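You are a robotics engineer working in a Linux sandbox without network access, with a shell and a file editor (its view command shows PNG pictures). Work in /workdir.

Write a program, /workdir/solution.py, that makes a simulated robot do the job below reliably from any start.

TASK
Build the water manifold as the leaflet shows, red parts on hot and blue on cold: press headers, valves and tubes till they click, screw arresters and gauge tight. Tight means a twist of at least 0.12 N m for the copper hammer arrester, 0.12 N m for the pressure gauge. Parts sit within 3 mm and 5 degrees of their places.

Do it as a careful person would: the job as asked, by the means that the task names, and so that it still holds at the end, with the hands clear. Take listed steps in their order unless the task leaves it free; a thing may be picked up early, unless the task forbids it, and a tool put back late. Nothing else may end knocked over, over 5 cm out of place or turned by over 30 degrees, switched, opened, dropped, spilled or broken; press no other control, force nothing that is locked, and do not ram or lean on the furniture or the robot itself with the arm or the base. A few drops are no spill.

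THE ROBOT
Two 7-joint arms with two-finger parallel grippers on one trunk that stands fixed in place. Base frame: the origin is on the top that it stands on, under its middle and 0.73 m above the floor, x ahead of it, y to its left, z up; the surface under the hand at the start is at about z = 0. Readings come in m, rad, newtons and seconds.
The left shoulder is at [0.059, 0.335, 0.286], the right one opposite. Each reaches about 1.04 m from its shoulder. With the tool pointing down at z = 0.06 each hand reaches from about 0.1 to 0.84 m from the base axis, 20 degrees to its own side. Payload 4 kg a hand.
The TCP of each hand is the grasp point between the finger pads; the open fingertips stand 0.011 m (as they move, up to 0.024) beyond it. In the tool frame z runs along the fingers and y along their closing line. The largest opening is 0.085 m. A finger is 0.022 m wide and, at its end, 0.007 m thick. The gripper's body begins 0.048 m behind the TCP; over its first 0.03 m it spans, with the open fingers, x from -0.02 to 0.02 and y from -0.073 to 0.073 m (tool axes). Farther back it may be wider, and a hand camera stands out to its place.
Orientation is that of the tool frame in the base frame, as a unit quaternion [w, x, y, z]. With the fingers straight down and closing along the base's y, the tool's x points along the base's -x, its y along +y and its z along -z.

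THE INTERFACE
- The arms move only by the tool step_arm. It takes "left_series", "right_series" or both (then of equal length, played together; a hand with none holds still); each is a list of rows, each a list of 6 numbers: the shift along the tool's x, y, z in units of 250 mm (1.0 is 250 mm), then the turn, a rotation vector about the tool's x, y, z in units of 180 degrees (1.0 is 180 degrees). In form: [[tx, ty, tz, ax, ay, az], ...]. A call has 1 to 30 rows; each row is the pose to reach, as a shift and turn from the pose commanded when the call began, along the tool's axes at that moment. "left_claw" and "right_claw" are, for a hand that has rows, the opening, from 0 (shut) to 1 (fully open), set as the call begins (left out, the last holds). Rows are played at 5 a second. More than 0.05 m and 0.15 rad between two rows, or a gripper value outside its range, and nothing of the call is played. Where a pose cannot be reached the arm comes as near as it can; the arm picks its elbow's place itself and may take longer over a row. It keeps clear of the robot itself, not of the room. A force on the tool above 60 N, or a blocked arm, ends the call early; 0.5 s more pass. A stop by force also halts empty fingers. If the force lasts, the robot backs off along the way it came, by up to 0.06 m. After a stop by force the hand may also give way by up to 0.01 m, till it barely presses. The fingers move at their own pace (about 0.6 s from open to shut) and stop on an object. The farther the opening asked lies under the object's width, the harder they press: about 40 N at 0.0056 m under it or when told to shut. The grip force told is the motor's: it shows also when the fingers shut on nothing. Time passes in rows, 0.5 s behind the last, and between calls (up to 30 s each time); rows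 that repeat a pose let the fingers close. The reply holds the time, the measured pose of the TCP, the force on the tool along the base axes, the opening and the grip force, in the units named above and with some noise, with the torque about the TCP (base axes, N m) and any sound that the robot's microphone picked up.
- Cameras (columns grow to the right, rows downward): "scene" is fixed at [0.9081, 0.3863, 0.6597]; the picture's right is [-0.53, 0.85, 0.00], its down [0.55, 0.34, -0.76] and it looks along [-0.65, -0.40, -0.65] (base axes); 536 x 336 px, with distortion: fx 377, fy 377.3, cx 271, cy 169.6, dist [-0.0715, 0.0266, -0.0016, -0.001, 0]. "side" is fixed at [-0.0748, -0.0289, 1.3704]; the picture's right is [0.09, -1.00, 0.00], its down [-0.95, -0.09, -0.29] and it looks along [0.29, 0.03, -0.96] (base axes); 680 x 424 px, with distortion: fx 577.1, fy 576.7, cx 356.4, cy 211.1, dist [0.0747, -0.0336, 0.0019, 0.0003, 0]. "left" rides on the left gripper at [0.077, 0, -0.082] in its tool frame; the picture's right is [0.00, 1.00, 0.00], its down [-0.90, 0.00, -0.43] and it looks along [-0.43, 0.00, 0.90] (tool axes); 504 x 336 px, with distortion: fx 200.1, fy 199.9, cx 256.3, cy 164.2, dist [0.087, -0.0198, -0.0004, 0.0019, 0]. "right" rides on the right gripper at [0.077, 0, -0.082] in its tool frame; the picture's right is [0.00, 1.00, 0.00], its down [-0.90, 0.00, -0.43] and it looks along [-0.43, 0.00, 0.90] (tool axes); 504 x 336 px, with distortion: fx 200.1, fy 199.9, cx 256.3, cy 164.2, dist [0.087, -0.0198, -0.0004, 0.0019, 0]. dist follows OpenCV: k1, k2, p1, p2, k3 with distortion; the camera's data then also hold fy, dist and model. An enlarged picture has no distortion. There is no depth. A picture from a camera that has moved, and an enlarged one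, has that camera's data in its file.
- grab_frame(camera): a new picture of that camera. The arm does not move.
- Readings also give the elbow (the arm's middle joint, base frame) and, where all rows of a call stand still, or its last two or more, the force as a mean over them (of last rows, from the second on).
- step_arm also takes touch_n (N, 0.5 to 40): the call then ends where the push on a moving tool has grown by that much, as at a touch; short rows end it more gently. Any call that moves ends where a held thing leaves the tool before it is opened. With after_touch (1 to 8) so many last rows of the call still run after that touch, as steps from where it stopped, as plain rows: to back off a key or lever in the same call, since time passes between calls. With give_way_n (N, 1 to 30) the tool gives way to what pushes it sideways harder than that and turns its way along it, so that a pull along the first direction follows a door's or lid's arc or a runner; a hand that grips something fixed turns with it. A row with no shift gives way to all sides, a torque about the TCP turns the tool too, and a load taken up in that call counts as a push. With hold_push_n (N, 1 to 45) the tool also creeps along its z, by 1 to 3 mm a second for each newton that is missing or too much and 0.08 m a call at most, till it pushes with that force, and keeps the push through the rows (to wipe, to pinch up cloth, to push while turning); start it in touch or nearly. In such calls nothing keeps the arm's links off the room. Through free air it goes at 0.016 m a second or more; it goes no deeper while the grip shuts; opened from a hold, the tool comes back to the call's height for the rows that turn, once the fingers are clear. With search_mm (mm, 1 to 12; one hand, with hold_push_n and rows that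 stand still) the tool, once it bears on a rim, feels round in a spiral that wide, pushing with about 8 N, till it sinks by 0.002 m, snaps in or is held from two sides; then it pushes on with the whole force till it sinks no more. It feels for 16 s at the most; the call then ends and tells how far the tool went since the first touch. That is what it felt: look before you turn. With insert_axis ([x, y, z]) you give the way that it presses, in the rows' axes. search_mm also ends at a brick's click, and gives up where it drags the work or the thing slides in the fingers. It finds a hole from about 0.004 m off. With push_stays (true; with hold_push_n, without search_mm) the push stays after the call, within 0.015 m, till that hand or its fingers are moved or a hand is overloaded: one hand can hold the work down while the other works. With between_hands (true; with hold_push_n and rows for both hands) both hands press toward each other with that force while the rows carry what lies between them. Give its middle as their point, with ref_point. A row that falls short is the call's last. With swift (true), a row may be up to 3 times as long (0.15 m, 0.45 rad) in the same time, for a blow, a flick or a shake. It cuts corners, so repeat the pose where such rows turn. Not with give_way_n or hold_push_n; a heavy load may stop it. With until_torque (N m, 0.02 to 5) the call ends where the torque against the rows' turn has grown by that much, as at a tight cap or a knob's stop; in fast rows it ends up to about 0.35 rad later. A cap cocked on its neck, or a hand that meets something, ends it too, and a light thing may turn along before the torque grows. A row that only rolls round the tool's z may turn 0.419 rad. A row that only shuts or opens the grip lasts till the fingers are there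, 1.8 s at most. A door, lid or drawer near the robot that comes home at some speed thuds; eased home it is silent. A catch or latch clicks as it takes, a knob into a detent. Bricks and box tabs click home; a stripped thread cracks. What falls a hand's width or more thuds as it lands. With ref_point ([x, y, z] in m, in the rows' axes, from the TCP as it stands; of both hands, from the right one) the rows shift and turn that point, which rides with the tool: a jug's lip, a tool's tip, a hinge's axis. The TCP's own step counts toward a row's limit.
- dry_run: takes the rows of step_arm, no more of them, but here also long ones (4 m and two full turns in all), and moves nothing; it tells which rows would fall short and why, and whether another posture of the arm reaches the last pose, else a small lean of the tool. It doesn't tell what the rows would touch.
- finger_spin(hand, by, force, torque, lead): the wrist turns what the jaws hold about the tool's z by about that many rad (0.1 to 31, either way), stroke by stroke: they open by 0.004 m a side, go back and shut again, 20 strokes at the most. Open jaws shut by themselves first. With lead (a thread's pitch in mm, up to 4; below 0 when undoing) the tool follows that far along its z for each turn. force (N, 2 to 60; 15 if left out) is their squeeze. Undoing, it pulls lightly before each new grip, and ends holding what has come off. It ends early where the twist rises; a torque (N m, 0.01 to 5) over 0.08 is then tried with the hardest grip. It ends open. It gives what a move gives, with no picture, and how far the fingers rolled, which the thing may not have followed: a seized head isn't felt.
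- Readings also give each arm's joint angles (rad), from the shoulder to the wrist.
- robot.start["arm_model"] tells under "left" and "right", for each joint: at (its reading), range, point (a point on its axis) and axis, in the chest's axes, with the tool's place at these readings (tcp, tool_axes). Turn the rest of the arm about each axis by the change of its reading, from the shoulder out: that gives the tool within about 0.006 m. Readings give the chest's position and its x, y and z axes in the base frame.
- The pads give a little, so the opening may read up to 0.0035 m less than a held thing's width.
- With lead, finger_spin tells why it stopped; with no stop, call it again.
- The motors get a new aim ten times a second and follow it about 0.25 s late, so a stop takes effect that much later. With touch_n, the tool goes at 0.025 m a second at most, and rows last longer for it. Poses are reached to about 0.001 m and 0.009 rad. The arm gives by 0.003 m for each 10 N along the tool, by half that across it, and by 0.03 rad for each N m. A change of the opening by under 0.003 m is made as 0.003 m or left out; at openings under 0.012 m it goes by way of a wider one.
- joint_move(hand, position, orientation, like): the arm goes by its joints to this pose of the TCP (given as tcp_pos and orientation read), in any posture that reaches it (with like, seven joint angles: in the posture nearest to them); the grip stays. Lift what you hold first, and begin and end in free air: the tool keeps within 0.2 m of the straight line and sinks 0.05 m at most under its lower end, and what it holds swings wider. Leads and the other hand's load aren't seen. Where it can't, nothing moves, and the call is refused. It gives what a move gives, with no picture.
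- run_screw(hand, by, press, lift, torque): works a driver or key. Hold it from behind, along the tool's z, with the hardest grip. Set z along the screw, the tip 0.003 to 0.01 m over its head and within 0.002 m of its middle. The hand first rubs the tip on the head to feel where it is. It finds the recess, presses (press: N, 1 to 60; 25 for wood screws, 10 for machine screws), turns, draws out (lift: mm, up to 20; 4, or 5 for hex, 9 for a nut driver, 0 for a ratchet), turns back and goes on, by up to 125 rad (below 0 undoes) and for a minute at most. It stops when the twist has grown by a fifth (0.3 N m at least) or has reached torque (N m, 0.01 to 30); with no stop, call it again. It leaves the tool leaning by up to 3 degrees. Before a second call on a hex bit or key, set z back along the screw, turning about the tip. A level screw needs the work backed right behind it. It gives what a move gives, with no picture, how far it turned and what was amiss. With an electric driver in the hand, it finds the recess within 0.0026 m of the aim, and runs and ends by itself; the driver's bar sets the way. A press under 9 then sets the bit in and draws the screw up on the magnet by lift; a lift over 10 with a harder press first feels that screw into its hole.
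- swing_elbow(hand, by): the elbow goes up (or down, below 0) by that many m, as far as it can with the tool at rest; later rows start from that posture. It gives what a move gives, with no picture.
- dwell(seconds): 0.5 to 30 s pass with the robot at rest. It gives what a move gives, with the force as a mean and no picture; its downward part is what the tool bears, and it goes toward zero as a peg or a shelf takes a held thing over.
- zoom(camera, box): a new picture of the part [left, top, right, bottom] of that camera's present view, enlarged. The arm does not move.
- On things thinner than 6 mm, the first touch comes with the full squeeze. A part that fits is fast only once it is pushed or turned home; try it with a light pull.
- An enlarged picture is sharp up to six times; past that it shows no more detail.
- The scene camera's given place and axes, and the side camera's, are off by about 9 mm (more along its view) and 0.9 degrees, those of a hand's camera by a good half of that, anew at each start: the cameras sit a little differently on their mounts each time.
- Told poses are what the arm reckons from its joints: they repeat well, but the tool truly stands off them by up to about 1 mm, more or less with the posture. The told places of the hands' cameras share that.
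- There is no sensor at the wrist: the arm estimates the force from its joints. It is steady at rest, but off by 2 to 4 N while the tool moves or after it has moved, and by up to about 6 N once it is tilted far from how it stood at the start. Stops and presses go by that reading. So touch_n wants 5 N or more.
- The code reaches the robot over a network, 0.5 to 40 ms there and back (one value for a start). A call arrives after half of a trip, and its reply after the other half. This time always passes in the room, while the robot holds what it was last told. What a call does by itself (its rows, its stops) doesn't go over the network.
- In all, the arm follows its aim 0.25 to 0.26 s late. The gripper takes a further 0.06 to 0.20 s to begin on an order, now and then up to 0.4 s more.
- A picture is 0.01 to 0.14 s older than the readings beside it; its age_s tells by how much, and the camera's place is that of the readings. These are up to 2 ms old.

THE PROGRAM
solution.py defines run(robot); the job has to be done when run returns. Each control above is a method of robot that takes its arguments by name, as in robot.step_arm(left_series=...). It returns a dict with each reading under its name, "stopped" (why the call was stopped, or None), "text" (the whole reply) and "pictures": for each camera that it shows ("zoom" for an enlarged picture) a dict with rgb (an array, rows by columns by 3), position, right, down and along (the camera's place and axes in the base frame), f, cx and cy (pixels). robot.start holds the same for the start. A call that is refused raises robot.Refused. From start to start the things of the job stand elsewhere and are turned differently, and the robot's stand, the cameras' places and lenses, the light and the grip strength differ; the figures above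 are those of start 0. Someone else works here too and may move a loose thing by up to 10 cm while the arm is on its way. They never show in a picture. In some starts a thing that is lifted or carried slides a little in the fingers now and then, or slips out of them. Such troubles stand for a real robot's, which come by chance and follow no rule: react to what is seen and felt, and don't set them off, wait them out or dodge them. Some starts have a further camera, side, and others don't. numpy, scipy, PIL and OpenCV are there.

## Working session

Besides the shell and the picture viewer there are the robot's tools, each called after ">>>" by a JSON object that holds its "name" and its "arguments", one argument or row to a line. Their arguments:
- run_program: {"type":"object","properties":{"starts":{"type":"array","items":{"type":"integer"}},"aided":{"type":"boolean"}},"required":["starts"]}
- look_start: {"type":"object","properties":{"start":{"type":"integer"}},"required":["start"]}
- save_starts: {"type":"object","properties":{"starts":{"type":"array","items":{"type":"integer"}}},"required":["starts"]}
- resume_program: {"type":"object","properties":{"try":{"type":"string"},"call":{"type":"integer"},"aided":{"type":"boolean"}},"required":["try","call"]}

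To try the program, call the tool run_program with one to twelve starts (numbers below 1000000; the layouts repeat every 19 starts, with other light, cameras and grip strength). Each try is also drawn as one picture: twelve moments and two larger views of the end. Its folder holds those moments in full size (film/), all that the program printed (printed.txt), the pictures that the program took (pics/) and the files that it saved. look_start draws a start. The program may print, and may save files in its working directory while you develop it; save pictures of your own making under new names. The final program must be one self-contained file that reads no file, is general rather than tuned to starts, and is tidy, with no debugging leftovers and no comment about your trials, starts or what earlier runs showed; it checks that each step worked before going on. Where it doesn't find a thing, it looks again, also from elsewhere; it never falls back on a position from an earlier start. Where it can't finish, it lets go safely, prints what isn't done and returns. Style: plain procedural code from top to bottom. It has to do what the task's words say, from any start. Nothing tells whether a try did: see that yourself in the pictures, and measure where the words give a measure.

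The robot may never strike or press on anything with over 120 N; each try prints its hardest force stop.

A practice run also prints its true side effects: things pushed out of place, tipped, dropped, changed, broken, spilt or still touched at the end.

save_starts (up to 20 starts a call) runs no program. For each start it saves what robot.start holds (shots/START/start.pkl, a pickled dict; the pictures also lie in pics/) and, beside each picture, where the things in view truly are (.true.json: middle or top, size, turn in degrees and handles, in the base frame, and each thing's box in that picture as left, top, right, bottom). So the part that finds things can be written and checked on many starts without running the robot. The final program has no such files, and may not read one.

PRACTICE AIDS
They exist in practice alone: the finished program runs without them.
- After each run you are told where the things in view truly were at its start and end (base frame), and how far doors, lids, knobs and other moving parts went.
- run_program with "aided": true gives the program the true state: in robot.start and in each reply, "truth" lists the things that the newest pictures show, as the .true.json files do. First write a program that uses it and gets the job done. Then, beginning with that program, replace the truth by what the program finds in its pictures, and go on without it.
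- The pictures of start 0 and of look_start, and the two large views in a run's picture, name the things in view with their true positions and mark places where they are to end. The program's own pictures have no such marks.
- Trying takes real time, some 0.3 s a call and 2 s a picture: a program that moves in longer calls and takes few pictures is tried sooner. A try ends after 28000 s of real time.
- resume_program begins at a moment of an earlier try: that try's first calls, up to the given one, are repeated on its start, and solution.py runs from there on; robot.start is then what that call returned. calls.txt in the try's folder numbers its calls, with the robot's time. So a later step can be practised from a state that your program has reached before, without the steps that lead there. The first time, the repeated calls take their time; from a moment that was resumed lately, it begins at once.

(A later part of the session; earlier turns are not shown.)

```bash
cd /workdir && sed -n 1360,1728p solution.py
```

```text
    if max([item["rating"] for item in found] + [0]) < 0.5:
        found += detect(name, 1, pictures, spots, least, ANYHOW)
    return max([item for item in found if item["rating"] > least], key=lambda item: item["rating"] * (1 - 0.15 * perched(item)), default=None)


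def find_again(part):
    """Look for a part that isn't where it was: round its last place first, then all over the table, and closer where in doubt."""
    part["lost"] = True
    point, pictures, spots = middle(part) * [1, 1, 0], [], apply(state["board"]["pose"], grid(*TABLE))
    rounds = [(functools.partial(look_at, point + 0.05 * yaws(3)[:, :3, 0], 0.3), 0.16, 0.36),
              (functools.partial(look_at, point - 0.13 * yaws(5)[:, :3, 0], 0.3), 0.3, 0.33)]
    rounds += [(functools.partial(look_round, distance, places), 2, min(least, 0.32)) for distance, places, least in SURVEY_VIEWS]
    for look, radius, least in rounds:
        pictures += look()
        found = pictures and recognise(part, pictures, spots[norm(spots - point, axis=1) < radius], 0.2)
        if found and found["rating"] < 0.5:
            closer = look_at([middle(found)] * 3, 0.24) or pictures
            found = recognise(part, closer, spots[norm((spots - middle(found))[:, :2], axis=1) < 0.07], least)
        if found:
            break
    else:
        raise Trouble(f"the {part['name']} was not found again")
    # Which end is which does not show, so a part is taken to have turned as little as it could.
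    before, moved = part["pose"], (middle(found) - middle(part)) * [1, 1, 0]
    poses = [found["pose"] @ flip for flip in (np.eye(4), END_OVER_END.get(part["kind"])) if flip is not None]
    pose = max(poses, key=lambda p: p[2, 1] * before[2, 1] + p[:3, 2] @ (0.5 * before[:3, 2] + 0.2 * moved / (norm(moved) + MM)))
    doubtful = part.get("doubtful") or norm(pose - before) > 0.1
    part.update(pose=pose, perched=perched(found), lost=False, doubtful=doubtful, just_found=True)


def approach(hand, part, move_):
    """Bring the fingers over the part, look, and lower them. Returns the grasp, or None if the move has to be planned anew."""
    planned, width = part["pose"], move_.get("width", 0)
    park(other_hand(hand))
    open_to(hand, move_.get("opening", 0))
    lift = shift(z=headroom(move_["grasp"], width + 0.014, part))
    travel(hand, lift @ move_["grasp"], then=move_["grasp"])
    if not measure(hand, part):
        part["lost"] = True
        return None
    if part["kind"] in ROUND and abs(planned[2, 2]) > 0.98:
        part["pose"] = shift(*(part["pose"] - planned)[:3, 3]) @ planned
    grasp = part["pose"] @ inv(planned) @ move_["grasp"]
    if norm(rotvec(inv(grasp) @ move_["grasp"])) > 0.3 or not np.isfinite(pose_costs(hand, grasp[None], width, others(part))[0][0]):
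        return None
    move(hand, lift @ grasp)
    if lower(hand, grasp) > 0.003:
        raise Trouble(f"the fingers met something beside the {part['name']}")
    return grasp


def grip(hand, part, grasp, move_):
    """Shut the fingers on the part and lift it."""
    width = open_to(hand, 0)
    if abs(width - move_["width"]) > 0.004:
        open_to(hand, max(width + 0.007, move_["opening"]))
        raise Trouble(f"the grip on the {part['name']} failed")
    off = (inv(grasp) @ tool(hand))[:3, 3]
    part.update(hold=move_["hold"] @ shift(off[0], 0, off[2]), width=width, homes=[part["pose"]] * int(upright(part) or upside_down(part)), perched=False)
    rise(hand, 0.035, stride=0.012)
    check_grip(hand, part)


def holds(hand, part):
    return "hold" in part and reading(hand, "gripper_width") > part["width"] - 0.006


def check_grip(hand, part):
    part["pose"] = tool(hand) @ inv(part["hold"])
    if not holds(hand, part):
        raise Trouble(f"the {part['name']} slipped out of the fingers")


def check_hold(hand, part, picture):
    """See whether the part still sits in the fingers as it was taken, has slid down in them or has turned."""
    expected, views = tool(hand) @ inv(part["hold"]), []
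    for slide, sideways, tilt, doubt in ((0.01, 0.01, 0.01, 0), (6, 0.01, 0.01, 0.1), (5, 3, 6, 0.25)):
        part["pose"] = expected
        share = fit([part], [picture], np.r_[np.array([sideways, sideways, slide]) * MM, np.full(3, tilt * DEG)], reaches=(7, 4, 2.5, 1.5, 1))[0]
        views.append((share - doubt, part["pose"]))
    part["pose"] = max(views, key=lambda view_: view_[0])[1]
    part["hold"] = inv(part["pose"]) @ tool(hand)


def let_go(hand, part, opening):
    """Open the fingers and lift them clear of the part."""
    part["pose"] = tool(hand) @ inv(part.pop("hold"))
    open_to(hand, opening)
    lift_clear(hand, part)


def set_down(hand, part, goal, opening, leeway_=0.014):
    travel(hand, shift(z=0.025) @ goal @ part["hold"], part, then=goal @ part["hold"])
    check_grip(hand, part)
    height = lower(hand, goal @ part["hold"], beyond=0.008)
    check_grip(hand, part)
    if height > leeway_:
        state["things"].append(thing("unknown", shift(*goal[:2, 3])))
        rise(hand, 0.03)
        raise Trouble(f"the spot for the {part['name']} was not free")
    let_go(hand, part, opening)
    part["pose"] = goal


def put_away(hand, part, rest):
    """Set a held part down on a free spot, upright if its hold allows, else as it rested before."""
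    for pose in (np.eye(4), rest):
        goals, costs = free_places(part, pose, part["pose"])
        place_costs, _, openings = pose_costs(hand, goals @ part["hold"], part["width"], others(part))
        if (pose @ part["hold"])[2, 2] < -0.3 and np.isfinite(costs + place_costs).any():
            best = (costs + place_costs).argmin()
            return set_down(hand, part, goals[best], openings[best], 0.03)
    raise Trouble(f"there is no free spot for the {part['name']}")


def push_aside(hand, part, grasp, move_):
    way = move_["way"] / norm(move_["way"])
    line = np.array([shift(*way * k * MM) @ grasp for k in range(40)])
    slack = (clearance(place_balls(line, gripper_balls(0)), [part]) < 0).argmax() * MM
    move(hand, shift(*move_["way"] + slack * way) @ grasp, stride=0.005, touch_n=15)
    move(hand, shift(*-0.004 * way) @ aim(hand))
    lift_clear(hand, part)
    part["pose"] = move_["goal"]
    part["lost"] = perched(part) or not measure(hand, part)


def height_over(hand, part, goal):
    return (tool(hand) @ inv(part["hold"]))[2, 3] - goal[2, 3]


def press(hand, force, **options):
    """Push straight down with that force, then ease off."""
    step(hand, np.eye(4), rests=6, hold_push_n=force, insert_axis=(-tool(hand)[2, :3]).tolist(), **options)
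    rise(hand, max(reading(hand, "contact_force")[2] - 4, 0) / 2500)


def line_up(hand, part, goal, seat):
    """See a held tube's foot and the socket close under it in one picture. Returns the goal that brings the two together."""
    picture = take_of(hand, goal[:3, 3] + [0, 0, 0.019] + 0.017 * np.r_[np.eye(3), -np.eye(3)])
    part["pose"] = tool(hand) @ inv(part["hold"])
    before = part["pose"], seat["pose"]
    shares = fit([part, seat], [picture], np.array([2, 2, 0.02, 0.3, 0.3, 0.3]) * MM, reaches=(3, 2, 1.2, 0.8))
    offset = ((seat["pose"] - before[1]) - (part["pose"] - before[0]))[:3, 3] * [1, 1, 0]
    part["pose"], seat["pose"] = before
    return shift(*offset) @ goal if min(shares) > 0.4 else goal


def insert(hand, part, goal, seat):
    """Bring the held part over its seat, line it up by sight and lower it in. Returns its goal as seen from there."""
    kind = part["kind"]
    for _ in range(3):
        travel(hand, shift(z=RIM[kind] + 0.022) @ goal @ part["hold"], part, then=goal @ part["hold"])
        check_grip(hand, part)
        picture = take_of(hand, np.r_[corners(part), goal[:3, 3] + 0.04 * np.r_[np.eye(3), -np.eye(3)]])
        check_hold(hand, part, picture)
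        known = seat["pose"]
        share = fit([seat], [picture], np.array([1.5, 1.5, 0.02, 0.3, 0.3, 2]) * MM, reaches=(3, 2, 1.2, 1))[0]
        if share < 0.3:
            seat["pose"] = known
        goal = seat["pose"] @ inv(known) @ goal
        move(hand, shift(z=RIM[kind] + 0.007) @ goal @ part["hold"])
        aimed = goal
        if kind == "tube":
            aimed = line_up(hand, part, goal, seat)
            move(hand, shift(z=RIM[kind] + 0.005) @ aimed @ part["hold"])
        lower(hand, shift(z=BEARS[kind]) @ aimed @ part["hold"], beyond=0.008)
        if height_over(hand, part, goal) > BEARS[kind] + 0.0025:
            press(hand, 12, search_mm=4)
        check_grip(hand, part)
        if height_over(hand, part, goal) < BEARS[kind] + 0.0025:
            return goal
        rise(hand, 0.025, stride=0.01)
    raise Trouble(f"the {part['name']} would not go onto its seat")


def screw_tight(hand, part):
    """Turn the part till the twist is well over what is asked. Returns whether it came to that."""
    for _ in range(4):
        state["aim"].pop(hand, None)
        reply = call("finger_spin", hand=hand, by=25, force=15, torque=0.3, lead=2)
        if reply["stopped"]:
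            break
    return "torque asked" in str(reply["stopped"])


def press_with_fingertips(hand, part):
    """Press a part home from above with the shut fingers."""
    top = part["shape"]["corners"][:, 2].max() - 0.021 * (part["name"] == "red header")
    poses = np.array([pinch(part["pose"] @ shift(z=top) @ heading @ turn(Y * lean * DEG), 0, 0) for heading in yaws(12) for lean in (0, 8, 16)])
    costs = pose_costs(hand, poses, 0, others(part))[0] + 30 * (1 + poses[:, 2, 2]) - poses[:, :3, 0] @ tool(hand)[:3, 0]
    pose, clicks = poses[costs.argmin()], state["clicks"]
    open_to(hand, 0)
    travel(hand, shift(z=0.02) @ pose, then=pose)
    height = lower(hand, pose, beyond=0.005)
    for force in (38, 45):
        if state["clicks"] == clicks and abs(height) < 0.005:
            press(hand, force)
    lift_clear(hand, part)


def straighten(hand, part, move_):
    """Turn a valve that sits loose on its stub till its handle points as it should; once it has clicked it is locked."""
    goal = part["pose"]
    for _ in range(3):
        angle = rotvec(goal @ inv(part["pose"]))[2] if measure(hand, part) else 0
        if abs(angle) < 2 * DEG:
            break
        grasp = part["pose"] @ move_["hold"]
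        move(hand, shift(z=headroom(grasp, move_["release"], part)) @ grasp)
        if lower(hand, grasp) < 0.003:
            open_to(hand, 0)
            change = twist(shift(*part["pose"][:3, 3]), [0, 0, 0, 0, 0, angle])
            move(hand, change @ aim(hand))
            part["pose"] = change @ part["pose"]
            open_to(hand, move_["release"])
        lift_clear(hand, part)
    part["pose"] = goal


def fasten(hand, part, move_, seat):
    """Put the held part on its seat and press or screw it home."""
    clicks = state["clicks"]
    goal = insert(hand, part, move_["goal"], seat)
    may_be_turned = part["kind"] == "valve" and move_["width"] < 0.03
    if part["kind"] in SCREWED:
        part["loose"] = not screw_tight(hand, part)
    elif state["clicks"] == clicks and not may_be_turned:
        press(hand, 30)
    let_go(hand, part, move_["release"])
    part["pose"] = goal
    if part["kind"] not in SCREWED:
        if state["clicks"] == clicks and may_be_turned:
            straighten(hand, part, move_)
        if state["clicks"] == clicks:
            press_with_fingertips(hand, part)
        part["loose"] = state["clicks"] == clicks
    if part["loose"] and part["kind"] in END_OVER_END:
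        # It only clicks the right way up, and its two ends look alike.
        part["pose"] = goal @ END_OVER_END[part["kind"]] if part.get("doubtful") else goal
        part["doubtful"] = not part.get("doubtful")


def carry_out(part, move_, seat):
    """Make one planned move with a part. If it goes wrong, leave the hand empty and clear."""
    hand = state["hand"] = move_["hand"]
    hold, rest = inv(part["pose"]) @ move_["grasp"], as_it_rests(part)
    try:
        grasp = approach(hand, part, move_)
        if grasp is None:
            return
        if move_["aim"] == "push":
            return push_aside(hand, part, grasp, move_)
        grip(hand, part, grasp, move_)
        if move_["aim"] == "table":
            set_down(hand, part, move_["goal"], move_["release"])
        else:
            part["homes"].append(shift(z=BEARS[part["kind"]]) @ move_["goal"])
            fasten(hand, part, move_, seat)
    except Trouble as trouble:
        print("Trying again:", trouble)
        if "hold" not in part or holds(hand, part):
            part.setdefault("tried", []).append((hand, hold))
        recover(hand, part, rest)


def recover(hand, part, rest):
    """After a move that went wrong: put the part down if it is still held, else note that it has to be looked for."""
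    try:
        if holds(hand, part):
            put_away(hand, part, rest)
    except Trouble:
        if holds(hand, part):
            check_grip(hand, part)
            lower(hand, shift(z=-corners(part)[:, 2].min()) @ tool(hand), beyond=0.005)
            open_to(hand, part["width"] + 0.01)
    if "hold" in part:
        part.update(pose=tool(hand) @ inv(part.pop("hold")), lost=True)
    lift_clear(hand, part)


def mount(name, seat, place):
    """Mount one part of this name at a place given in its seat's frame. Returns the part."""
    for _ in range(25):
        for part in state["things"]:
            if part.get("lost"):
                find_again(part)
        target = seat["pose"] @ place
        parts = [item for item in state["things"] if item.get("loose") and item["name"] == name]
        for part in sorted(parts, key=lambda item: norm(middle(item) - target[:3, 3]) - abs(item["pose"][2, 2])):
            move_ = plan_move(part, target)
            if np.isfinite(move_["cost"]):
                break
        else:
            raise Trouble(f"no {name} can be taken")
        carry_out(part, move_, seat)
        if not part["loose"]:
            return part
    raise Trouble(f"the {name} could not be mounted")


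def make_room(steps):
    """Fetch out the parts that the growing manifold would shut in."""
    planned = {"board": state["board"]}
    for label, name, seat, place in steps:
        planned[label] = thing(name, planned[seat]["pose"] @ place)
    fixed = [item for item in state["things"] if not item.get("loose") or item["kind"] == "tube"]
    for part in [item for item in state["things"] if item.get("loose") and item["kind"] in ("valve", "arrester")] * 3:
        ahead = list(itertools.takewhile(lambda item: item["kind"] != "tube", planned.values()))
        target = [item for item in ahead if item["name"] == part["name"]][-1]
        if not upright(part) and ease(part, fixed + ahead[:[item is target for item in ahead].index(True)]) > 8:
            move_ = plan_move(part, target["pose"])
            if np.isfinite(move_["cost"]):
                carry_out(part, move_, None)
            if part.get("lost"):
                find_again(part)


# ---------------------------------------------------------------- the job

def leaflet_steps():
    """In order: what each step is called, its part, what that sits on, and its place there (valve handles to the front)."""
    def on_port(label, name, colour, index):
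        return label, name, f"{colour} header", shift(0, PORTS[colour][index] * MM, 0.034) @ turn(Z * np.pi)

    rows = [(colour, k) for colour in ("blue", "red") for k in (1, 2, 3)]
    return ([(f"{colour} header", f"{colour} header", "board", shift(ROW_X[colour] * MM, 0, 0.018)) for colour in ("blue", "red")]
            + [on_port("gauge", "gauge", "blue", 0), on_port("cold arrester", "arrester", "blue", 1), on_port("hot arrester", "arrester", "red", 0)]
            + [on_port(f"{colour} valve {k}", f"{colour} valve", colour, k - 4) for colour, k in rows]
            + [(f"{colour} tube {k}", f"{colour} tube", f"{colour} valve {k}", shift(z=0.042)) for colour, k in rows])


def build(done):
    survey()
    make_room(leaflet_steps())
    done["board"] = state["board"]
    for label, name, seat, place in leaflet_steps():
        done[label] = mount(name, done[seat], place)


def withdraw():
    """Put down what is still held and fold both arms away."""
    jobs = [functools.partial(recover, state["hand"], part, as_it_rests(part)) for part in state["things"] if "hold" in part]
    for job in jobs + [functools.partial(park, hand) for hand in HANDS]:
        try:
            job()
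        except (Trouble, state["robot"].Refused) as trouble:
            print("While withdrawing:", trouble)


def camera_mount(hand):
    """Where a hand camera is told to sit in its tool's frame."""
    lens = state["robot"].start["pictures"][hand]
    eye = shift(*lens["position"])
    eye[:3, :3] = Rotation.from_matrix(np.c_[lens["right"], lens["down"], lens["along"]]).as_matrix()
    return inv(tool(hand)) @ eye


def run(robot):
    state.clear()
    state.update(robot=robot, readings=dict(robot.start), aim={}, clicks=0, things=[thing("stand", np.eye(4))])
    done = {}
    state["mount"] = {hand: camera_mount(hand) for hand in HANDS}
    try:
        build(done)
    except (Trouble, robot.Refused) as trouble:
        print("Stopped:", trouble)
    withdraw()
    missing = [label for label, *_ in leaflet_steps() if label not in done]
    print("Not done: " + ", ".join(missing) if missing else "The manifold is built.")
```

```bash
cd /workdir && python - <<'E'
import ast,re
s=open('solution.py').read()
t=ast.parse(s)
names=[n.name for n in t.body if isinstance(n,(ast.FunctionDef,ast.ClassDef))]
for n in t.body:
    if isinstance(n,ast.Assign):
        for x in n.targets:
            names+= [y.id for y in ast.walk(x) if isinstance(y,ast.Name)]
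for n in names:
    if len(re.findall(r'\b'+n+r'\b',s))<2: print('unused',n)
for f in [n for n in ast.walk(t) if isinstance(n,ast.FunctionDef)]:
    st={x.id for x in ast.walk(f) if isinstance(x,ast.Name) and isinstance(x.ctx,ast.Store)}
    ld={x.id for x in ast.walk(f) if isinstance(x,ast.Name) and isinstance(x.ctx,ast.Load)}
    ar={a.arg for a in f.args.args}
    u=(st|ar)-ld-{'_'}
    if u: print(f.name,u)
E
cp solution.py old/final_a.py; cp -r src old/src_final_a
```

```text
unused run
screw_tight {'part'}
```

>>> {"name": "run_program", "arguments": {
  "starts": [5000,5001,5002,5003,5004,5005,5006,5007,5008,5009]
}}

```text
start 5000: the program ran to its end; ended at 1420 s after 580 calls; force stops 0; side effects: none; picture: runs/024_start5000/film.png
truly, at the start (base frame, m): hot water header middle [0.395, 0.106, 0.026], turned -98.0 degrees; cold water header middle [0.468, 0.034, 0.026], turned -89.0 degrees; copper hammer arrester middle [0.514, 0.358, 0.014], turned -74.0 degrees; copper hammer arrester middle [0.272, -0.121, 0.014], turned 8.0 degrees; pressure gauge middle [0.404, -0.294, 0.024], turned -95.0 degrees; blue handled valve middle [0.165, -0.104, 0.011], turned -170.0 degrees; blue handled valve middle [0.143, -0.225, 0.011], turned 98.0 degrees; blue handled valve middle [0.186, -0.348, 0.011], turned -47.0 degrees; red handled valve middle [0.18, 0.071, 0.012], turned -24.0 degrees; red handled valve middle [0.406, 0.306, 0.011], turned 167.0 degrees; red handled valve middle [0.232, 0.286, 0.011], turned 168.0 degrees; red tube middle [0.24, 0.392, 0.051], turned -90.0 degrees; red tube middle [0.3, 0.392, 0.051], turned -90.0 degrees; red tube middle [0.36, 0.392, 0.051], turned -90.0 degrees; blue tube middle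 [0.24, -0.238, 0.051], turned -90.0 degrees; blue tube middle [0.3, -0.238, 0.051], turned -90.0 degrees
truly, at the end (base frame, m): hot water header middle [0.242, 0.077, 0.044], turned -90.0 degrees; cold water header middle [0.328, 0.077, 0.044], turned -90.0 degrees; copper hammer arrester middle [0.242, -0.006, 0.102], turned -119.0 degrees; copper hammer arrester middle [0.328, 0.022, 0.102], turned 30.0 degrees; pressure gauge middle [0.328, -0.033, 0.076], turned -69.0 degrees; blue handled valve middle [0.322, 0.077, 0.082], turned -90.0 degrees; blue handled valve middle [0.322, 0.132, 0.082], turned -90.0 degrees; blue handled valve middle [0.322, 0.187, 0.082], turned -90.0 degrees; red handled valve middle [0.236, 0.049, 0.082], turned -90.0 degrees; red handled valve middle [0.236, 0.159, 0.082], turned -89.0 degrees; red handled valve middle [0.236, 0.104, 0.082], turned -89.0 degrees; red tube middle [0.242, 0.049, 0.139], turned -60.0 degrees; red tube middle [0.242, 0.104, 0.139], turned -120.0 degrees; red tube middle [0.242, 0.159, 0.139], turned -120.0 degrees; blue tube middle [0.328, 0.187, 0.139], turned -121.0 degrees; blue tube middle [0.328, 0.132, 0.139], turned -90.0 degrees
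The manifold is built.

start 5001: the program ran to its end; ended at 1577 s after 642 calls; force stops 0; side effects: none; picture: runs/024_start5001/film.png
truly, at the start (base frame, m): hot water header middle [0.405, 0.165, 0.015], turned 90.0 degrees; cold water header middle [0.471, 0.027, 0.026], turned -90.0 degrees; copper hammer arrester middle [0.565, 0.324, 0.014], turned 162.0 degrees; copper hammer arrester middle [0.265, -0.35, 0.014], turned -12.0 degrees; pressure gauge middle [0.509, -0.355, 0.024], turned 130.0 degrees; blue handled valve middle [0.172, -0.054, 0.011], turned -72.0 degrees; blue handled valve middle [0.048, -0.106, 0.011], turned -110.0 degrees; blue handled valve middle [0.304, -0.164, 0.012], turned 47.0 degrees; red handled valve middle [0.189, 0.353, 0.012], turned 5.0 degrees; red handled valve middle [0.149, 0.153, 0.011], turned 90.0 degrees; red handled valve middle [0.119, 0.237, 0.011], turned 4.0 degrees; red tube middle [0.24, 0.342, 0.051], turned -90.0 degrees; red tube middle [0.3, 0.342, 0.051], turned -90.0 degrees; red tube middle [0.36, 0.342, 0.051], turned -90.0 degrees; blue tube middle [0.24, -0.288, 0.051], turned -90.0 degrees; blue tube middle [0.3, -0.288, 0.051], turned -90.0 degrees
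truly, at the end (base frame, m): hot water header middle [0.242, 0.027, 0.044], turned -90.0 degrees; cold water header middle [0.328, 0.027, 0.044], turned -90.0 degrees; copper hammer arrester middle [0.242, -0.055, 0.102], turned 0.0 degrees; copper hammer arrester middle [0.328, -0.028, 0.102], turned 8.0 degrees; pressure gauge middle [0.328, -0.083, 0.076], turned -161.0 degrees; blue handled valve middle [0.322, 0.027, 0.082], turned -91.0 degrees; blue handled valve middle [0.322, 0.137, 0.082], turned -89.0 degrees; blue handled valve middle [0.322, 0.082, 0.082], turned -90.0 degrees; red handled valve middle [0.235, 0.109, 0.082], turned -89.0 degrees; red handled valve middle [0.236, 0.0, 0.082], turned -91.0 degrees; red handled valve middle [0.236, 0.054, 0.082], turned -90.0 degrees; red tube middle [0.242, 0.0, 0.139], turned -91.0 degrees; red tube middle [0.242, 0.055, 0.139], turned -151.0 degrees; red tube middle [0.242, 0.109, 0.139], turned -121.0 degrees; blue tube middle [0.328, 0.137, 0.139], turned -90.0 degrees; blue tube middle [0.328, 0.027, 0.139], turned -120.0 degrees
The manifold is built.

start 5002: the program ran to its end; ended at 1544 s after 618 calls; force stops 0; side effects: none; picture: runs/024_start5002/film.png
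truly, at the start (base frame, m): hot water header middle [0.4, 0.012, 0.015], turned -97.0 degrees; cold water header middle [0.479, -0.006, 0.026], turned -89.0 degrees; copper hammer arrester middle [0.41, 0.169, 0.014], turned 56.0 degrees; copper hammer arrester middle [0.321, -0.235, 0.014], turned -160.0 degrees; pressure gauge middle [0.328, -0.152, 0.024], turned -99.0 degrees; blue handled valve middle [0.462, -0.272, 0.011], turned 22.0 degrees; blue handled valve middle [0.153, 0.052, 0.011], turned -15.0 degrees; blue handled valve middle [0.239, -0.222, 0.011], turned -70.0 degrees; red handled valve middle [0.194, 0.302, 0.011], turned 109.0 degrees; red handled valve middle [0.339, 0.258, 0.011], turned -46.0 degrees; red handled valve middle [0.427, 0.294, 0.011], turned 12.0 degrees; red tube middle [0.24, 0.342, 0.051], turned -90.0 degrees; red tube middle [0.3, 0.342, 0.051], turned -90.0 degrees; red tube middle [0.36, 0.342, 0.051], turned -90.0 degrees; blue tube middle [0.24, -0.288, 0.051], turned -90.0 degrees; blue tube middle [0.3, -0.288, 0.051], turned -90.0 degrees
truly, at the end (base frame, m): hot water header middle [0.242, 0.027, 0.044], turned -90.0 degrees; cold water header middle [0.328, 0.027, 0.044], turned -90.0 degrees; copper hammer arrester middle [0.242, -0.056, 0.102], turned 1.0 degrees; copper hammer arrester middle [0.328, -0.028, 0.102], turned -113.0 degrees; pressure gauge middle [0.328, -0.083, 0.076], turned -99.0 degrees; blue handled valve middle [0.322, 0.137, 0.082], turned -91.0 degrees; blue handled valve middle [0.322, 0.027, 0.082], turned -89.0 degrees; blue handled valve middle [0.322, 0.082, 0.082], turned -89.0 degrees; red handled valve middle [0.236, 0.054, 0.082], turned -90.0 degrees; red handled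 valve middle [0.236, -0.001, 0.082], turned -90.0 degrees; red handled valve middle [0.236, 0.109, 0.082], turned -90.0 degrees; red tube middle [0.242, -0.001, 0.139], turned -150.0 degrees; red tube middle [0.242, 0.054, 0.139], turned 180.0 degrees; red tube middle [0.242, 0.109, 0.139], turned -180.0 degrees; blue tube middle [0.328, 0.137, 0.139], turned 0.0 degrees; blue tube middle [0.328, 0.082, 0.139], turned -31.0 degrees
Trying again: the left arm was stopped on its way: stopped (left hand): the held thing left the tool; the commanded pose is now the measured one
Trying again: the red header slipped out of the fingers
The manifold is built.

start 5003: the program ran to its end; ended at 1872 s after 738 calls; force stops 0; side effects: none; picture: runs/024_start5003/film.png
truly, at the start (base frame, m): hot water header middle [0.408, 0.037, 0.026], turned -89.0 degrees; cold water header middle [0.456, 0.093, 0.026], turned -90.0 degrees; copper hammer arrester middle [0.266, 0.317, 0.014], turned 156.0 degrees; copper hammer arrester middle [0.475, -0.268, 0.014], turned 147.0 degrees; pressure gauge middle [0.296, -0.103, 0.024], turned -159.0 degrees; blue handled valve middle [0.462, -0.136, 0.011], turned -176.0 degrees; blue handled valve middle [0.311, -0.183, 0.011], turned 76.0 degrees; blue handled valve middle [0.171, -0.057, 0.011], turned 155.0 degrees; red handled valve middle [0.049, 0.195, 0.011], turned 177.0 degrees; red handled valve middle [0.371, 0.306, 0.011], turned 28.0 degrees; red handled valve middle [0.151, 0.266, 0.011], turned 15.0 degrees; red tube middle [0.24, 0.392, 0.051], turned -90.0 degrees; red tube middle [0.3, 0.392, 0.051], turned -90.0 degrees; red tube middle [0.36, 0.392, 0.051], turned -90.0 degrees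; blue tube middle [0.24, -0.238, 0.051], turned -90.0 degrees; blue tube middle [0.3, -0.238, 0.051], turned -90.0 degrees
truly, at the end (base frame, m): hot water header middle [0.242, 0.077, 0.044], turned -90.0 degrees; cold water header middle [0.328, 0.077, 0.044], turned -90.0 degrees; copper hammer arrester middle [0.328, 0.022, 0.102], turned 121.0 degrees; copper hammer arrester middle [0.242, -0.006, 0.102], turned 151.0 degrees; pressure gauge middle [0.328, -0.033, 0.076], turned -154.0 degrees; blue handled valve middle [0.322, 0.077, 0.082], turned -90.0 degrees; blue handled valve middle [0.322, 0.187, 0.082], turned -91.0 degrees; blue handled valve middle [0.322, 0.132, 0.082], turned -89.0 degrees; red handled valve middle [0.237, 0.108, 0.082], turned -127.0 degrees; red handled valve middle [0.236, 0.16, 0.082], turned -91.0 degrees; red handled valve middle [0.236, 0.049, 0.082], turned -90.0 degrees; red tube middle [0.242, 0.049, 0.139], turned -36.0 degrees; red tube middle [0.242, 0.104, 0.139], turned -180.0 degrees; red tube middle [0.242, 0.159, 0.139], turned 180.0 degrees; blue tube middle [0.328, 0.132, 0.139], turned -29.0 degrees; blue tube middle [0.328, 0.077, 0.139], turned -29.0 degrees
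Trying again: the right arm was stopped on its way: stopped (right hand): the held thing left the tool; the commanded pose is now the measured one
Trying again: the right arm was stopped on its way: stopped (right hand): the held thing left the tool; the commanded pose is now the measured one
Trying again: the right arm was stopped on its way: stopped (right hand): the held thing left the tool; the commanded pose is now the measured one
Trying again: the right arm was stopped on its way: stopped (right hand): the held thing left the tool; the commanded pose is now the measured one
The manifold is built.

start 5004: the program ran to its end; ended at 1356 s after 565 calls; force stops 0; side effects: none; picture: runs/024_start5004/film.png
truly, at the start (base frame, m): hot water header middle [0.404, 0.083, 0.026], turned -95.0 degrees; cold water header middle [0.473, -0.007, 0.026], turned -90.0 degrees; copper hammer arrester middle [0.115, 0.195, 0.014], turned 132.0 degrees; copper hammer arrester middle [0.445, -0.326, 0.014], turned 29.0 degrees; pressure gauge middle [0.386, -0.197, 0.024], turned -111.0 degrees; blue handled valve middle [0.116, -0.063, 0.011], turned 110.0 degrees; blue handled valve middle [0.277, -0.177, 0.011], turned 113.0 degrees; blue handled valve middle [0.131, -0.232, 0.011], turned -66.0 degrees; red handled valve middle [0.55, 0.313, 0.011], turned -115.0 degrees; red handled valve middle [0.243, 0.244, 0.011], turned -14.0 degrees; red handled valve middle [0.442, 0.34, 0.011], turned -167.0 degrees; red tube middle [0.24, 0.342, 0.051], turned -90.0 degrees; red tube middle [0.3, 0.342, 0.051], turned -90.0 degrees; red tube middle [0.36, 0.342, 0.051], turned -90.0 degrees; blue tube middle [0.24, -0.288, 0.051], turned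 -90.0 degrees; blue tube middle [0.3, -0.288, 0.051], turned -90.0 degrees
truly, at the end (base frame, m): hot water header middle [0.242, 0.027, 0.044], turned -90.0 degrees; cold water header middle [0.328, 0.027, 0.044], turned -90.0 degrees; copper hammer arrester middle [0.328, -0.028, 0.102], turned -27.0 degrees; copper hammer arrester middle [0.242, -0.056, 0.102], turned 150.0 degrees; pressure gauge middle [0.328, -0.083, 0.076], turned -124.0 degrees; blue handled valve middle [0.322, 0.082, 0.082], turned -89.0 degrees; blue handled valve middle [0.322, 0.027, 0.082], turned -91.0 degrees; blue handled valve middle [0.322, 0.137, 0.082], turned -89.0 degrees; red handled valve middle [0.236, 0.109, 0.082], turned -90.0 degrees; red handled valve middle [0.236, -0.001, 0.082], turned -90.0 degrees; red handled valve middle [0.236, 0.054, 0.082], turned -90.0 degrees; red tube middle [0.242, -0.001, 0.139], turned -120.0 degrees; red tube middle [0.242, 0.054, 0.139], turned 180.0 degrees; red tube middle [0.242, 0.109, 0.139], turned -120.0 degrees; blue tube middle [0.328, 0.137, 0.139], turned -119.0 degrees; blue tube middle [0.328, 0.027, 0.139], turned -91.0 degrees
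The manifold is built.

start 5005: the program ran to its end; ended at 1413 s after 584 calls; force stops 0; side effects: none; picture: runs/024_start5005/film.png
truly, at the start (base frame, m): hot water header middle [0.405, 0.062, 0.026], turned -91.0 degrees; cold water header middle [0.455, 0.038, 0.026], turned -90.0 degrees; copper hammer arrester middle [0.52, 0.338, 0.014], turned -3.0 degrees; copper hammer arrester middle [0.433, -0.178, 0.014], turned -80.0 degrees; pressure gauge middle [0.566, -0.283, 0.024], turned 154.0 degrees; blue handled valve middle [0.473, -0.34, 0.011], turned -38.0 degrees; blue handled valve middle [0.232, -0.343, 0.011], turned 52.0 degrees; blue handled valve middle [0.141, -0.177, 0.011], turned 14.0 degrees; red handled valve middle [0.161, 0.166, 0.011], turned 29.0 degrees; red handled valve middle [0.361, 0.286, 0.011], turned -71.0 degrees; red handled valve middle [0.183, 0.002, 0.011], turned -3.0 degrees; red tube middle [0.24, 0.342, 0.051], turned -90.0 degrees; red tube middle [0.3, 0.342, 0.051], turned -90.0 degrees; red tube middle [0.36, 0.342, 0.051], turned -90.0 degrees; blue tube middle [0.24, -0.288, 0.051], turned -90.0 degrees; blue tube middle [0.3, -0.288, 0.051], turned -90.0 degrees
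truly, at the end (base frame, m): hot water header middle [0.242, 0.027, 0.044], turned -90.0 degrees; cold water header middle [0.328, 0.027, 0.044], turned -90.0 degrees; copper hammer arrester middle [0.242, -0.056, 0.102], turned 33.0 degrees; copper hammer arrester middle [0.328, -0.028, 0.102], turned 1.0 degrees; pressure gauge middle [0.328, -0.083, 0.076], turned 180.0 degrees; blue handled valve middle [0.322, 0.137, 0.082], turned -90.0 degrees; blue handled valve middle [0.322, 0.082, 0.082], turned -90.0 degrees; blue handled valve middle [0.322, 0.027, 0.082], turned -89.0 degrees; red handled valve middle [0.236, 0.054, 0.082], turned -90.0 degrees; red handled valve middle [0.236, 0.11, 0.082], turned -91.0 degrees; red handled valve middle [0.236, -0.001, 0.082], turned -90.0 degrees; red tube middle [0.242, -0.001, 0.139], turned -90.0 degrees; red tube middle [0.242, 0.054, 0.139], turned 180.0 degrees; red tube middle [0.242, 0.109, 0.139], turned -150.0 degrees; blue tube middle [0.328, 0.137, 0.139], turned -30.0 degrees; blue tube middle [0.328, 0.027, 0.139], turned -120.0 degrees
The manifold is built.

start 5006: the program ran to its end; ended at 1629 s after 672 calls; force stops 0; side effects: none; picture: runs/024_start5006/film.png
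truly, at the start (base frame, m): hot water header middle [0.39, 0.024, 0.026], turned -85.0 degrees; cold water header middle [0.471, 0.027, 0.026], turned -90.0 degrees; copper hammer arrester middle [0.322, 0.242, 0.014], turned 151.0 degrees; copper hammer arrester middle [0.352, -0.248, 0.014], turned 2.0 degrees; pressure gauge middle [0.444, -0.32, 0.024], turned 58.0 degrees; blue handled valve middle [0.27, -0.37, 0.011], turned -155.0 degrees; blue handled valve middle [0.374, -0.162, 0.013], turned 70.0 degrees; blue handled valve middle [0.214, -0.199, 0.011], turned 32.0 degrees; red handled valve middle [0.179, 0.324, 0.011], turned 70.0 degrees; red handled valve middle [0.141, 0.182, 0.011], turned -156.0 degrees; red handled valve middle [0.446, 0.335, 0.011], turned -32.0 degrees; red tube middle [0.24, 0.342, 0.051], turned -90.0 degrees; red tube middle [0.3, 0.342, 0.051], turned -90.0 degrees; red tube middle [0.36, 0.342, 0.051], turned -90.0 degrees; blue tube middle [0.24, -0.288, 0.051], turned -90.0 degrees; blue tube middle [0.3, -0.288, 0.051], turned -90.0 degrees
truly, at the end (base frame, m): hot water header middle [0.242, 0.027, 0.044], turned -90.0 degrees; cold water header middle [0.328, 0.027, 0.044], turned -90.0 degrees; copper hammer arrester middle [0.242, -0.056, 0.102], turned 122.0 degrees; copper hammer arrester middle [0.328, -0.028, 0.102], turned 159.0 degrees; pressure gauge middle [0.328, -0.083, 0.076], turned 139.0 degrees; blue handled valve middle [0.322, 0.137, 0.082], turned -89.0 degrees; blue handled valve middle [0.322, 0.027, 0.082], turned -90.0 degrees; blue handled valve middle [0.322, 0.082, 0.082], turned -90.0 degrees; red handled valve middle [0.236, 0.055, 0.082], turned -91.0 degrees; red handled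 valve middle [0.236, -0.001, 0.082], turned -89.0 degrees; red handled valve middle [0.236, 0.11, 0.082], turned -91.0 degrees; red tube middle [0.242, 0.109, 0.139], turned -132.0 degrees; red tube middle [0.242, -0.001, 0.139], turned 151.0 degrees; red tube middle [0.242, 0.054, 0.139], turned -180.0 degrees; blue tube middle [0.328, 0.137, 0.139], turned -40.0 degrees; blue tube middle [0.328, 0.082, 0.139], turned -120.0 degrees
Trying again: the arrester slipped out of the fingers
Trying again: the right arm was stopped on its way: stopped (right hand): the held thing left the tool; the commanded pose is now the measured one
The manifold is built.

start 5007: the program ran to its end; ended at 1587 s after 661 calls; force stops 0; side effects: none; picture: runs/024_start5007/film.png
truly, at the start (base frame, m): hot water header middle [0.396, 0.007, 0.026], turned -84.0 degrees; cold water header middle [0.461, 0.029, 0.026], turned -92.0 degrees; copper hammer arrester middle [0.177, 0.22, 0.014], turned -19.0 degrees; copper hammer arrester middle [0.07, -0.216, 0.014], turned 44.0 degrees; pressure gauge middle [0.224, -0.37, 0.024], turned -146.0 degrees; blue handled valve middle [0.545, -0.311, 0.011], turned 135.0 degrees; blue handled valve middle [0.342, -0.175, 0.011], turned -110.0 degrees; blue handled valve middle [0.162, -0.097, 0.011], turned 139.0 degrees; red handled valve middle [0.183, 0.34, 0.011], turned 46.0 degrees; red handled valve middle [0.404, 0.239, 0.011], turned 122.0 degrees; red handled valve middle [0.514, 0.33, 0.011], turned -111.0 degrees; red tube middle [0.24, 0.342, 0.051], turned -90.0 degrees; red tube middle [0.3, 0.342, 0.051], turned -90.0 degrees; red tube middle [0.36, 0.342, 0.051], turned -90.0 degrees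; blue tube middle [0.24, -0.288, 0.051], turned -90.0 degrees; blue tube middle [0.3, -0.288, 0.051], turned -90.0 degrees
truly, at the end (base frame, m): hot water header middle [0.242, 0.027, 0.044], turned -90.0 degrees; cold water header middle [0.328, 0.027, 0.044], turned -90.0 degrees; copper hammer arrester middle [0.328, -0.028, 0.102], turned -109.0 degrees; copper hammer arrester middle [0.242, -0.055, 0.102], turned 147.0 degrees; pressure gauge middle [0.328, -0.083, 0.076], turned 172.0 degrees; blue handled valve middle [0.322, 0.137, 0.082], turned -89.0 degrees; blue handled valve middle [0.322, 0.027, 0.082], turned -90.0 degrees; blue handled valve middle [0.322, 0.082, 0.082], turned -90.0 degrees; red handled valve middle [0.236, 0.055, 0.082], turned -91.0 degrees; red handled valve middle [0.236, -0.001, 0.082], turned -90.0 degrees; red handled valve middle [0.236, 0.11, 0.082], turned -90.0 degrees; red tube middle [0.242, 0.0, 0.139], turned -90.0 degrees; red tube middle [0.242, 0.055, 0.139], turned -180.0 degrees; red tube middle [0.242, 0.11, 0.139], turned -119.0 degrees; blue tube middle [0.328, 0.137, 0.139], turned -60.0 degrees; blue tube middle [0.328, 0.082, 0.139], turned -90.0 degrees
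The manifold is built.

start 5008: the program ran to its end; ended at 1481 s after 624 calls; force stops 0; side effects: none; picture: runs/024_start5008/film.png
truly, at the start (base frame, m): hot water header middle [0.401, 0.01, 0.015], turned 87.0 degrees; cold water header middle [0.476, 0.01, 0.026], turned -92.0 degrees; copper hammer arrester middle [0.479, 0.262, 0.014], turned 16.0 degrees; copper hammer arrester middle [0.36, -0.36, 0.014], turned -28.0 degrees; pressure gauge middle [0.442, -0.282, 0.024], turned 23.0 degrees; blue handled valve middle [0.564, -0.254, 0.011], turned -161.0 degrees; blue handled valve middle [0.167, 0.014, 0.011], turned -147.0 degrees; blue handled valve middle [0.464, -0.19, 0.011], turned 79.0 degrees; red handled valve middle [0.18, 0.142, 0.011], turned -16.0 degrees; red handled valve middle [0.357, 0.221, 0.011], turned -41.0 degrees; red handled valve middle [0.205, 0.258, 0.011], turned -153.0 degrees; red tube middle [0.24, 0.342, 0.051], turned -90.0 degrees; red tube middle [0.3, 0.342, 0.051], turned -90.0 degrees; red tube middle [0.36, 0.342, 0.051], turned -90.0 degrees; blue tube middle [0.24, -0.288, 0.051], turned -90.0 degrees; blue tube middle [0.3, -0.288, 0.051], turned -90.0 degrees
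truly, at the end (base frame, m): hot water header middle [0.242, 0.027, 0.044], turned -90.0 degrees; cold water header middle [0.328, 0.027, 0.044], turned -90.0 degrees; copper hammer arrester middle [0.328, -0.028, 0.102], turned -88.0 degrees; copper hammer arrester middle [0.242, -0.056, 0.102], turned 2.0 degrees; pressure gauge middle [0.328, -0.083, 0.076], turned 52.0 degrees; blue handled valve middle [0.322, 0.137, 0.082], turned -90.0 degrees; blue handled valve middle [0.322, 0.027, 0.082], turned -90.0 degrees; blue handled valve middle [0.322, 0.082, 0.082], turned -90.0 degrees; red handled valve middle [0.236, -0.001, 0.082], turned -89.0 degrees; red handled valve middle [0.235, 0.109, 0.082], turned -90.0 degrees; red handled valve middle [0.236, 0.054, 0.082], turned -89.0 degrees; red tube middle [0.242, -0.001, 0.139], turned -91.0 degrees; red tube middle [0.242, 0.054, 0.139], turned 179.0 degrees; red tube middle [0.242, 0.109, 0.139], turned 179.0 degrees; blue tube middle [0.328, 0.137, 0.139], turned -90.0 degrees; blue tube middle [0.328, 0.027, 0.139], turned -120.0 degrees
The manifold is built.

start 5009: the program ran to its end; ended at 1412 s after 590 calls; force stops 0; side effects: none; picture: runs/024_start5009/film.png
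truly, at the start (base frame, m): hot water header middle [0.423, 0.171, 0.026], turned -92.0 degrees; cold water header middle [0.482, 0.216, 0.026], turned -92.0 degrees; copper hammer arrester middle [0.167, 0.416, 0.014], turned -7.0 degrees; copper hammer arrester middle [0.43, -0.047, 0.014], turned 105.0 degrees; pressure gauge middle [0.489, -0.151, 0.024], turned 155.0 degrees; blue handled valve middle [0.119, -0.049, 0.011], turned 117.0 degrees; blue handled valve middle [0.146, 0.19, 0.011], turned 109.0 degrees; blue handled valve middle [0.526, -0.057, 0.011], turned -2.0 degrees; red handled valve middle [0.321, 0.483, 0.011], turned 100.0 degrees; red handled valve middle [0.426, 0.437, 0.011], turned -44.0 degrees; red handled valve middle [0.521, 0.495, 0.011], turned 166.0 degrees; red tube middle [0.24, 0.542, 0.051], turned -90.0 degrees; red tube middle [0.3, 0.542, 0.051], turned -90.0 degrees; red tube middle [0.36, 0.542, 0.051], turned -90.0 degrees; blue tube middle [0.24, -0.088, 0.051], turned -90.0 degrees; blue tube middle [0.3, -0.088, 0.051], turned -90.0 degrees
truly, at the end (base frame, m): hot water header middle [0.242, 0.227, 0.044], turned -90.0 degrees; cold water header middle [0.328, 0.227, 0.044], turned -90.0 degrees; copper hammer arrester middle [0.242, 0.144, 0.102], turned -63.0 degrees; copper hammer arrester middle [0.328, 0.172, 0.102], turned 120.0 degrees; pressure gauge middle [0.328, 0.117, 0.076], turned 180.0 degrees; blue handled valve middle [0.322, 0.282, 0.082], turned -90.0 degrees; blue handled valve middle [0.322, 0.227, 0.082], turned -91.0 degrees; blue handled valve middle [0.322, 0.337, 0.082], turned -89.0 degrees; red handled valve middle [0.236, 0.199, 0.082], turned -90.0 degrees; red handled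 valve middle [0.236, 0.254, 0.082], turned -89.0 degrees; red handled valve middle [0.236, 0.309, 0.082], turned -89.0 degrees; red tube middle [0.242, 0.199, 0.139], turned -150.0 degrees; red tube middle [0.242, 0.254, 0.139], turned -91.0 degrees; red tube middle [0.242, 0.309, 0.139], turned -90.0 degrees; blue tube middle [0.328, 0.337, 0.139], turned -58.0 degrees; blue tube middle [0.328, 0.227, 0.139], turned -59.0 degrees
Trying again: the fingers met something beside the gauge
The manifold is built.
```

View /workdir/runs/024_start5003/film.png

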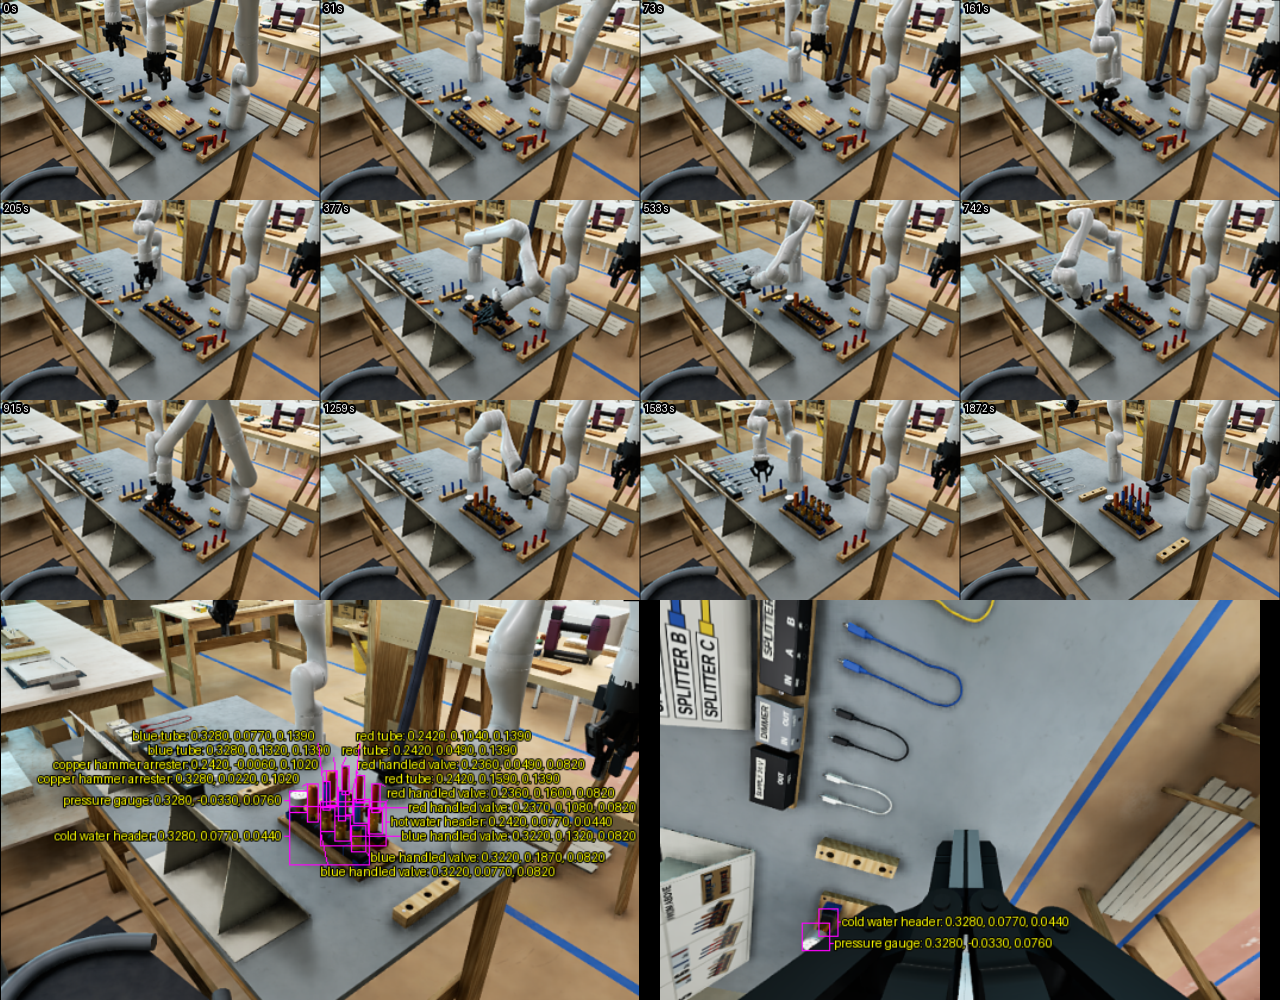

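```bash
cd /workdir; ls runs/024_start5003 runs/024_start5003/pics | head -30; ls runs/024_start5003/pics | wc -l; cat show.py; sed -n 1,5p runs/024_start5003/calls.txt | cut -c1-400; grep -n -i "left the tool\|snap\|click" runs/024_start5003/calls.txt | cut -c1-200
```

```text
runs/024_start5003:
calls.txt
film
film.png
pics
printed.txt
solution.py

runs/024_start5003/pics:
000_left.json
000_left.png
000_right.json
000_right.png
000_scene.json
000_scene.png
000_side.json
000_side.png
004_zoom.json
004_zoom.png
005_zoom.json
005_zoom.png
008_zoom.json
008_zoom.png
009_zoom.json
009_zoom.png
011_zoom.json
011_zoom.png
012_zoom.json
012_zoom.png
015_zoom.json
236
"""show.py run call[r|c] .. : pictures taken at those calls with overlays of believed poses"""
exec(open('/workdir/vis.py').read())
def picmap(run): return {int(l.split()[0]):int(l.split()[-1]) for l in open(f'runs/{run}/trace.txt') if 'zoom pic' in l}
def known(l): return [dict(thing(n,T if h is None else l['tool']@inv(h)),**({} if h is None else dict(hold=h))) for n,T,h in l['known']]
def getpic(run,c,cache={}):
    if run not in cache: cache.clear(); cache[run]=pickle.load(open(f'runs/{run}/pics.pkl','rb')),picmap(run)
    L,M=cache[run]; l=L[M[max(k for k in M if k<=c)]]; state['mount']={h:l['mount'] for h in HANDS}; state['things']=known(l)
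    return prepare(l['hand'],l['tool'],l['width'],l)
if __name__=='__main__':
  ims=[]
  for a in sys.argv[1:]:
    if '_' in a: run=a; continue
    p=getpic(run,int(a.rstrip('rc')))
    ims.append(draw(p,[] if a[-1] in 'rc' else [t for t in state['things'] if t['name'] not in('stand','leaflet','neighbours')],a[-1]=='c'))
  tile(ims,'tmp/o.png',2 if len(ims)<5 else 3,1.0 if len(ims)<5 else 0.85)
1 8.0 s joint_move
2 10.5 s joint_move
3 10.5 s zoom
4 10.5 s zoom
5 13.8 s joint_move
```

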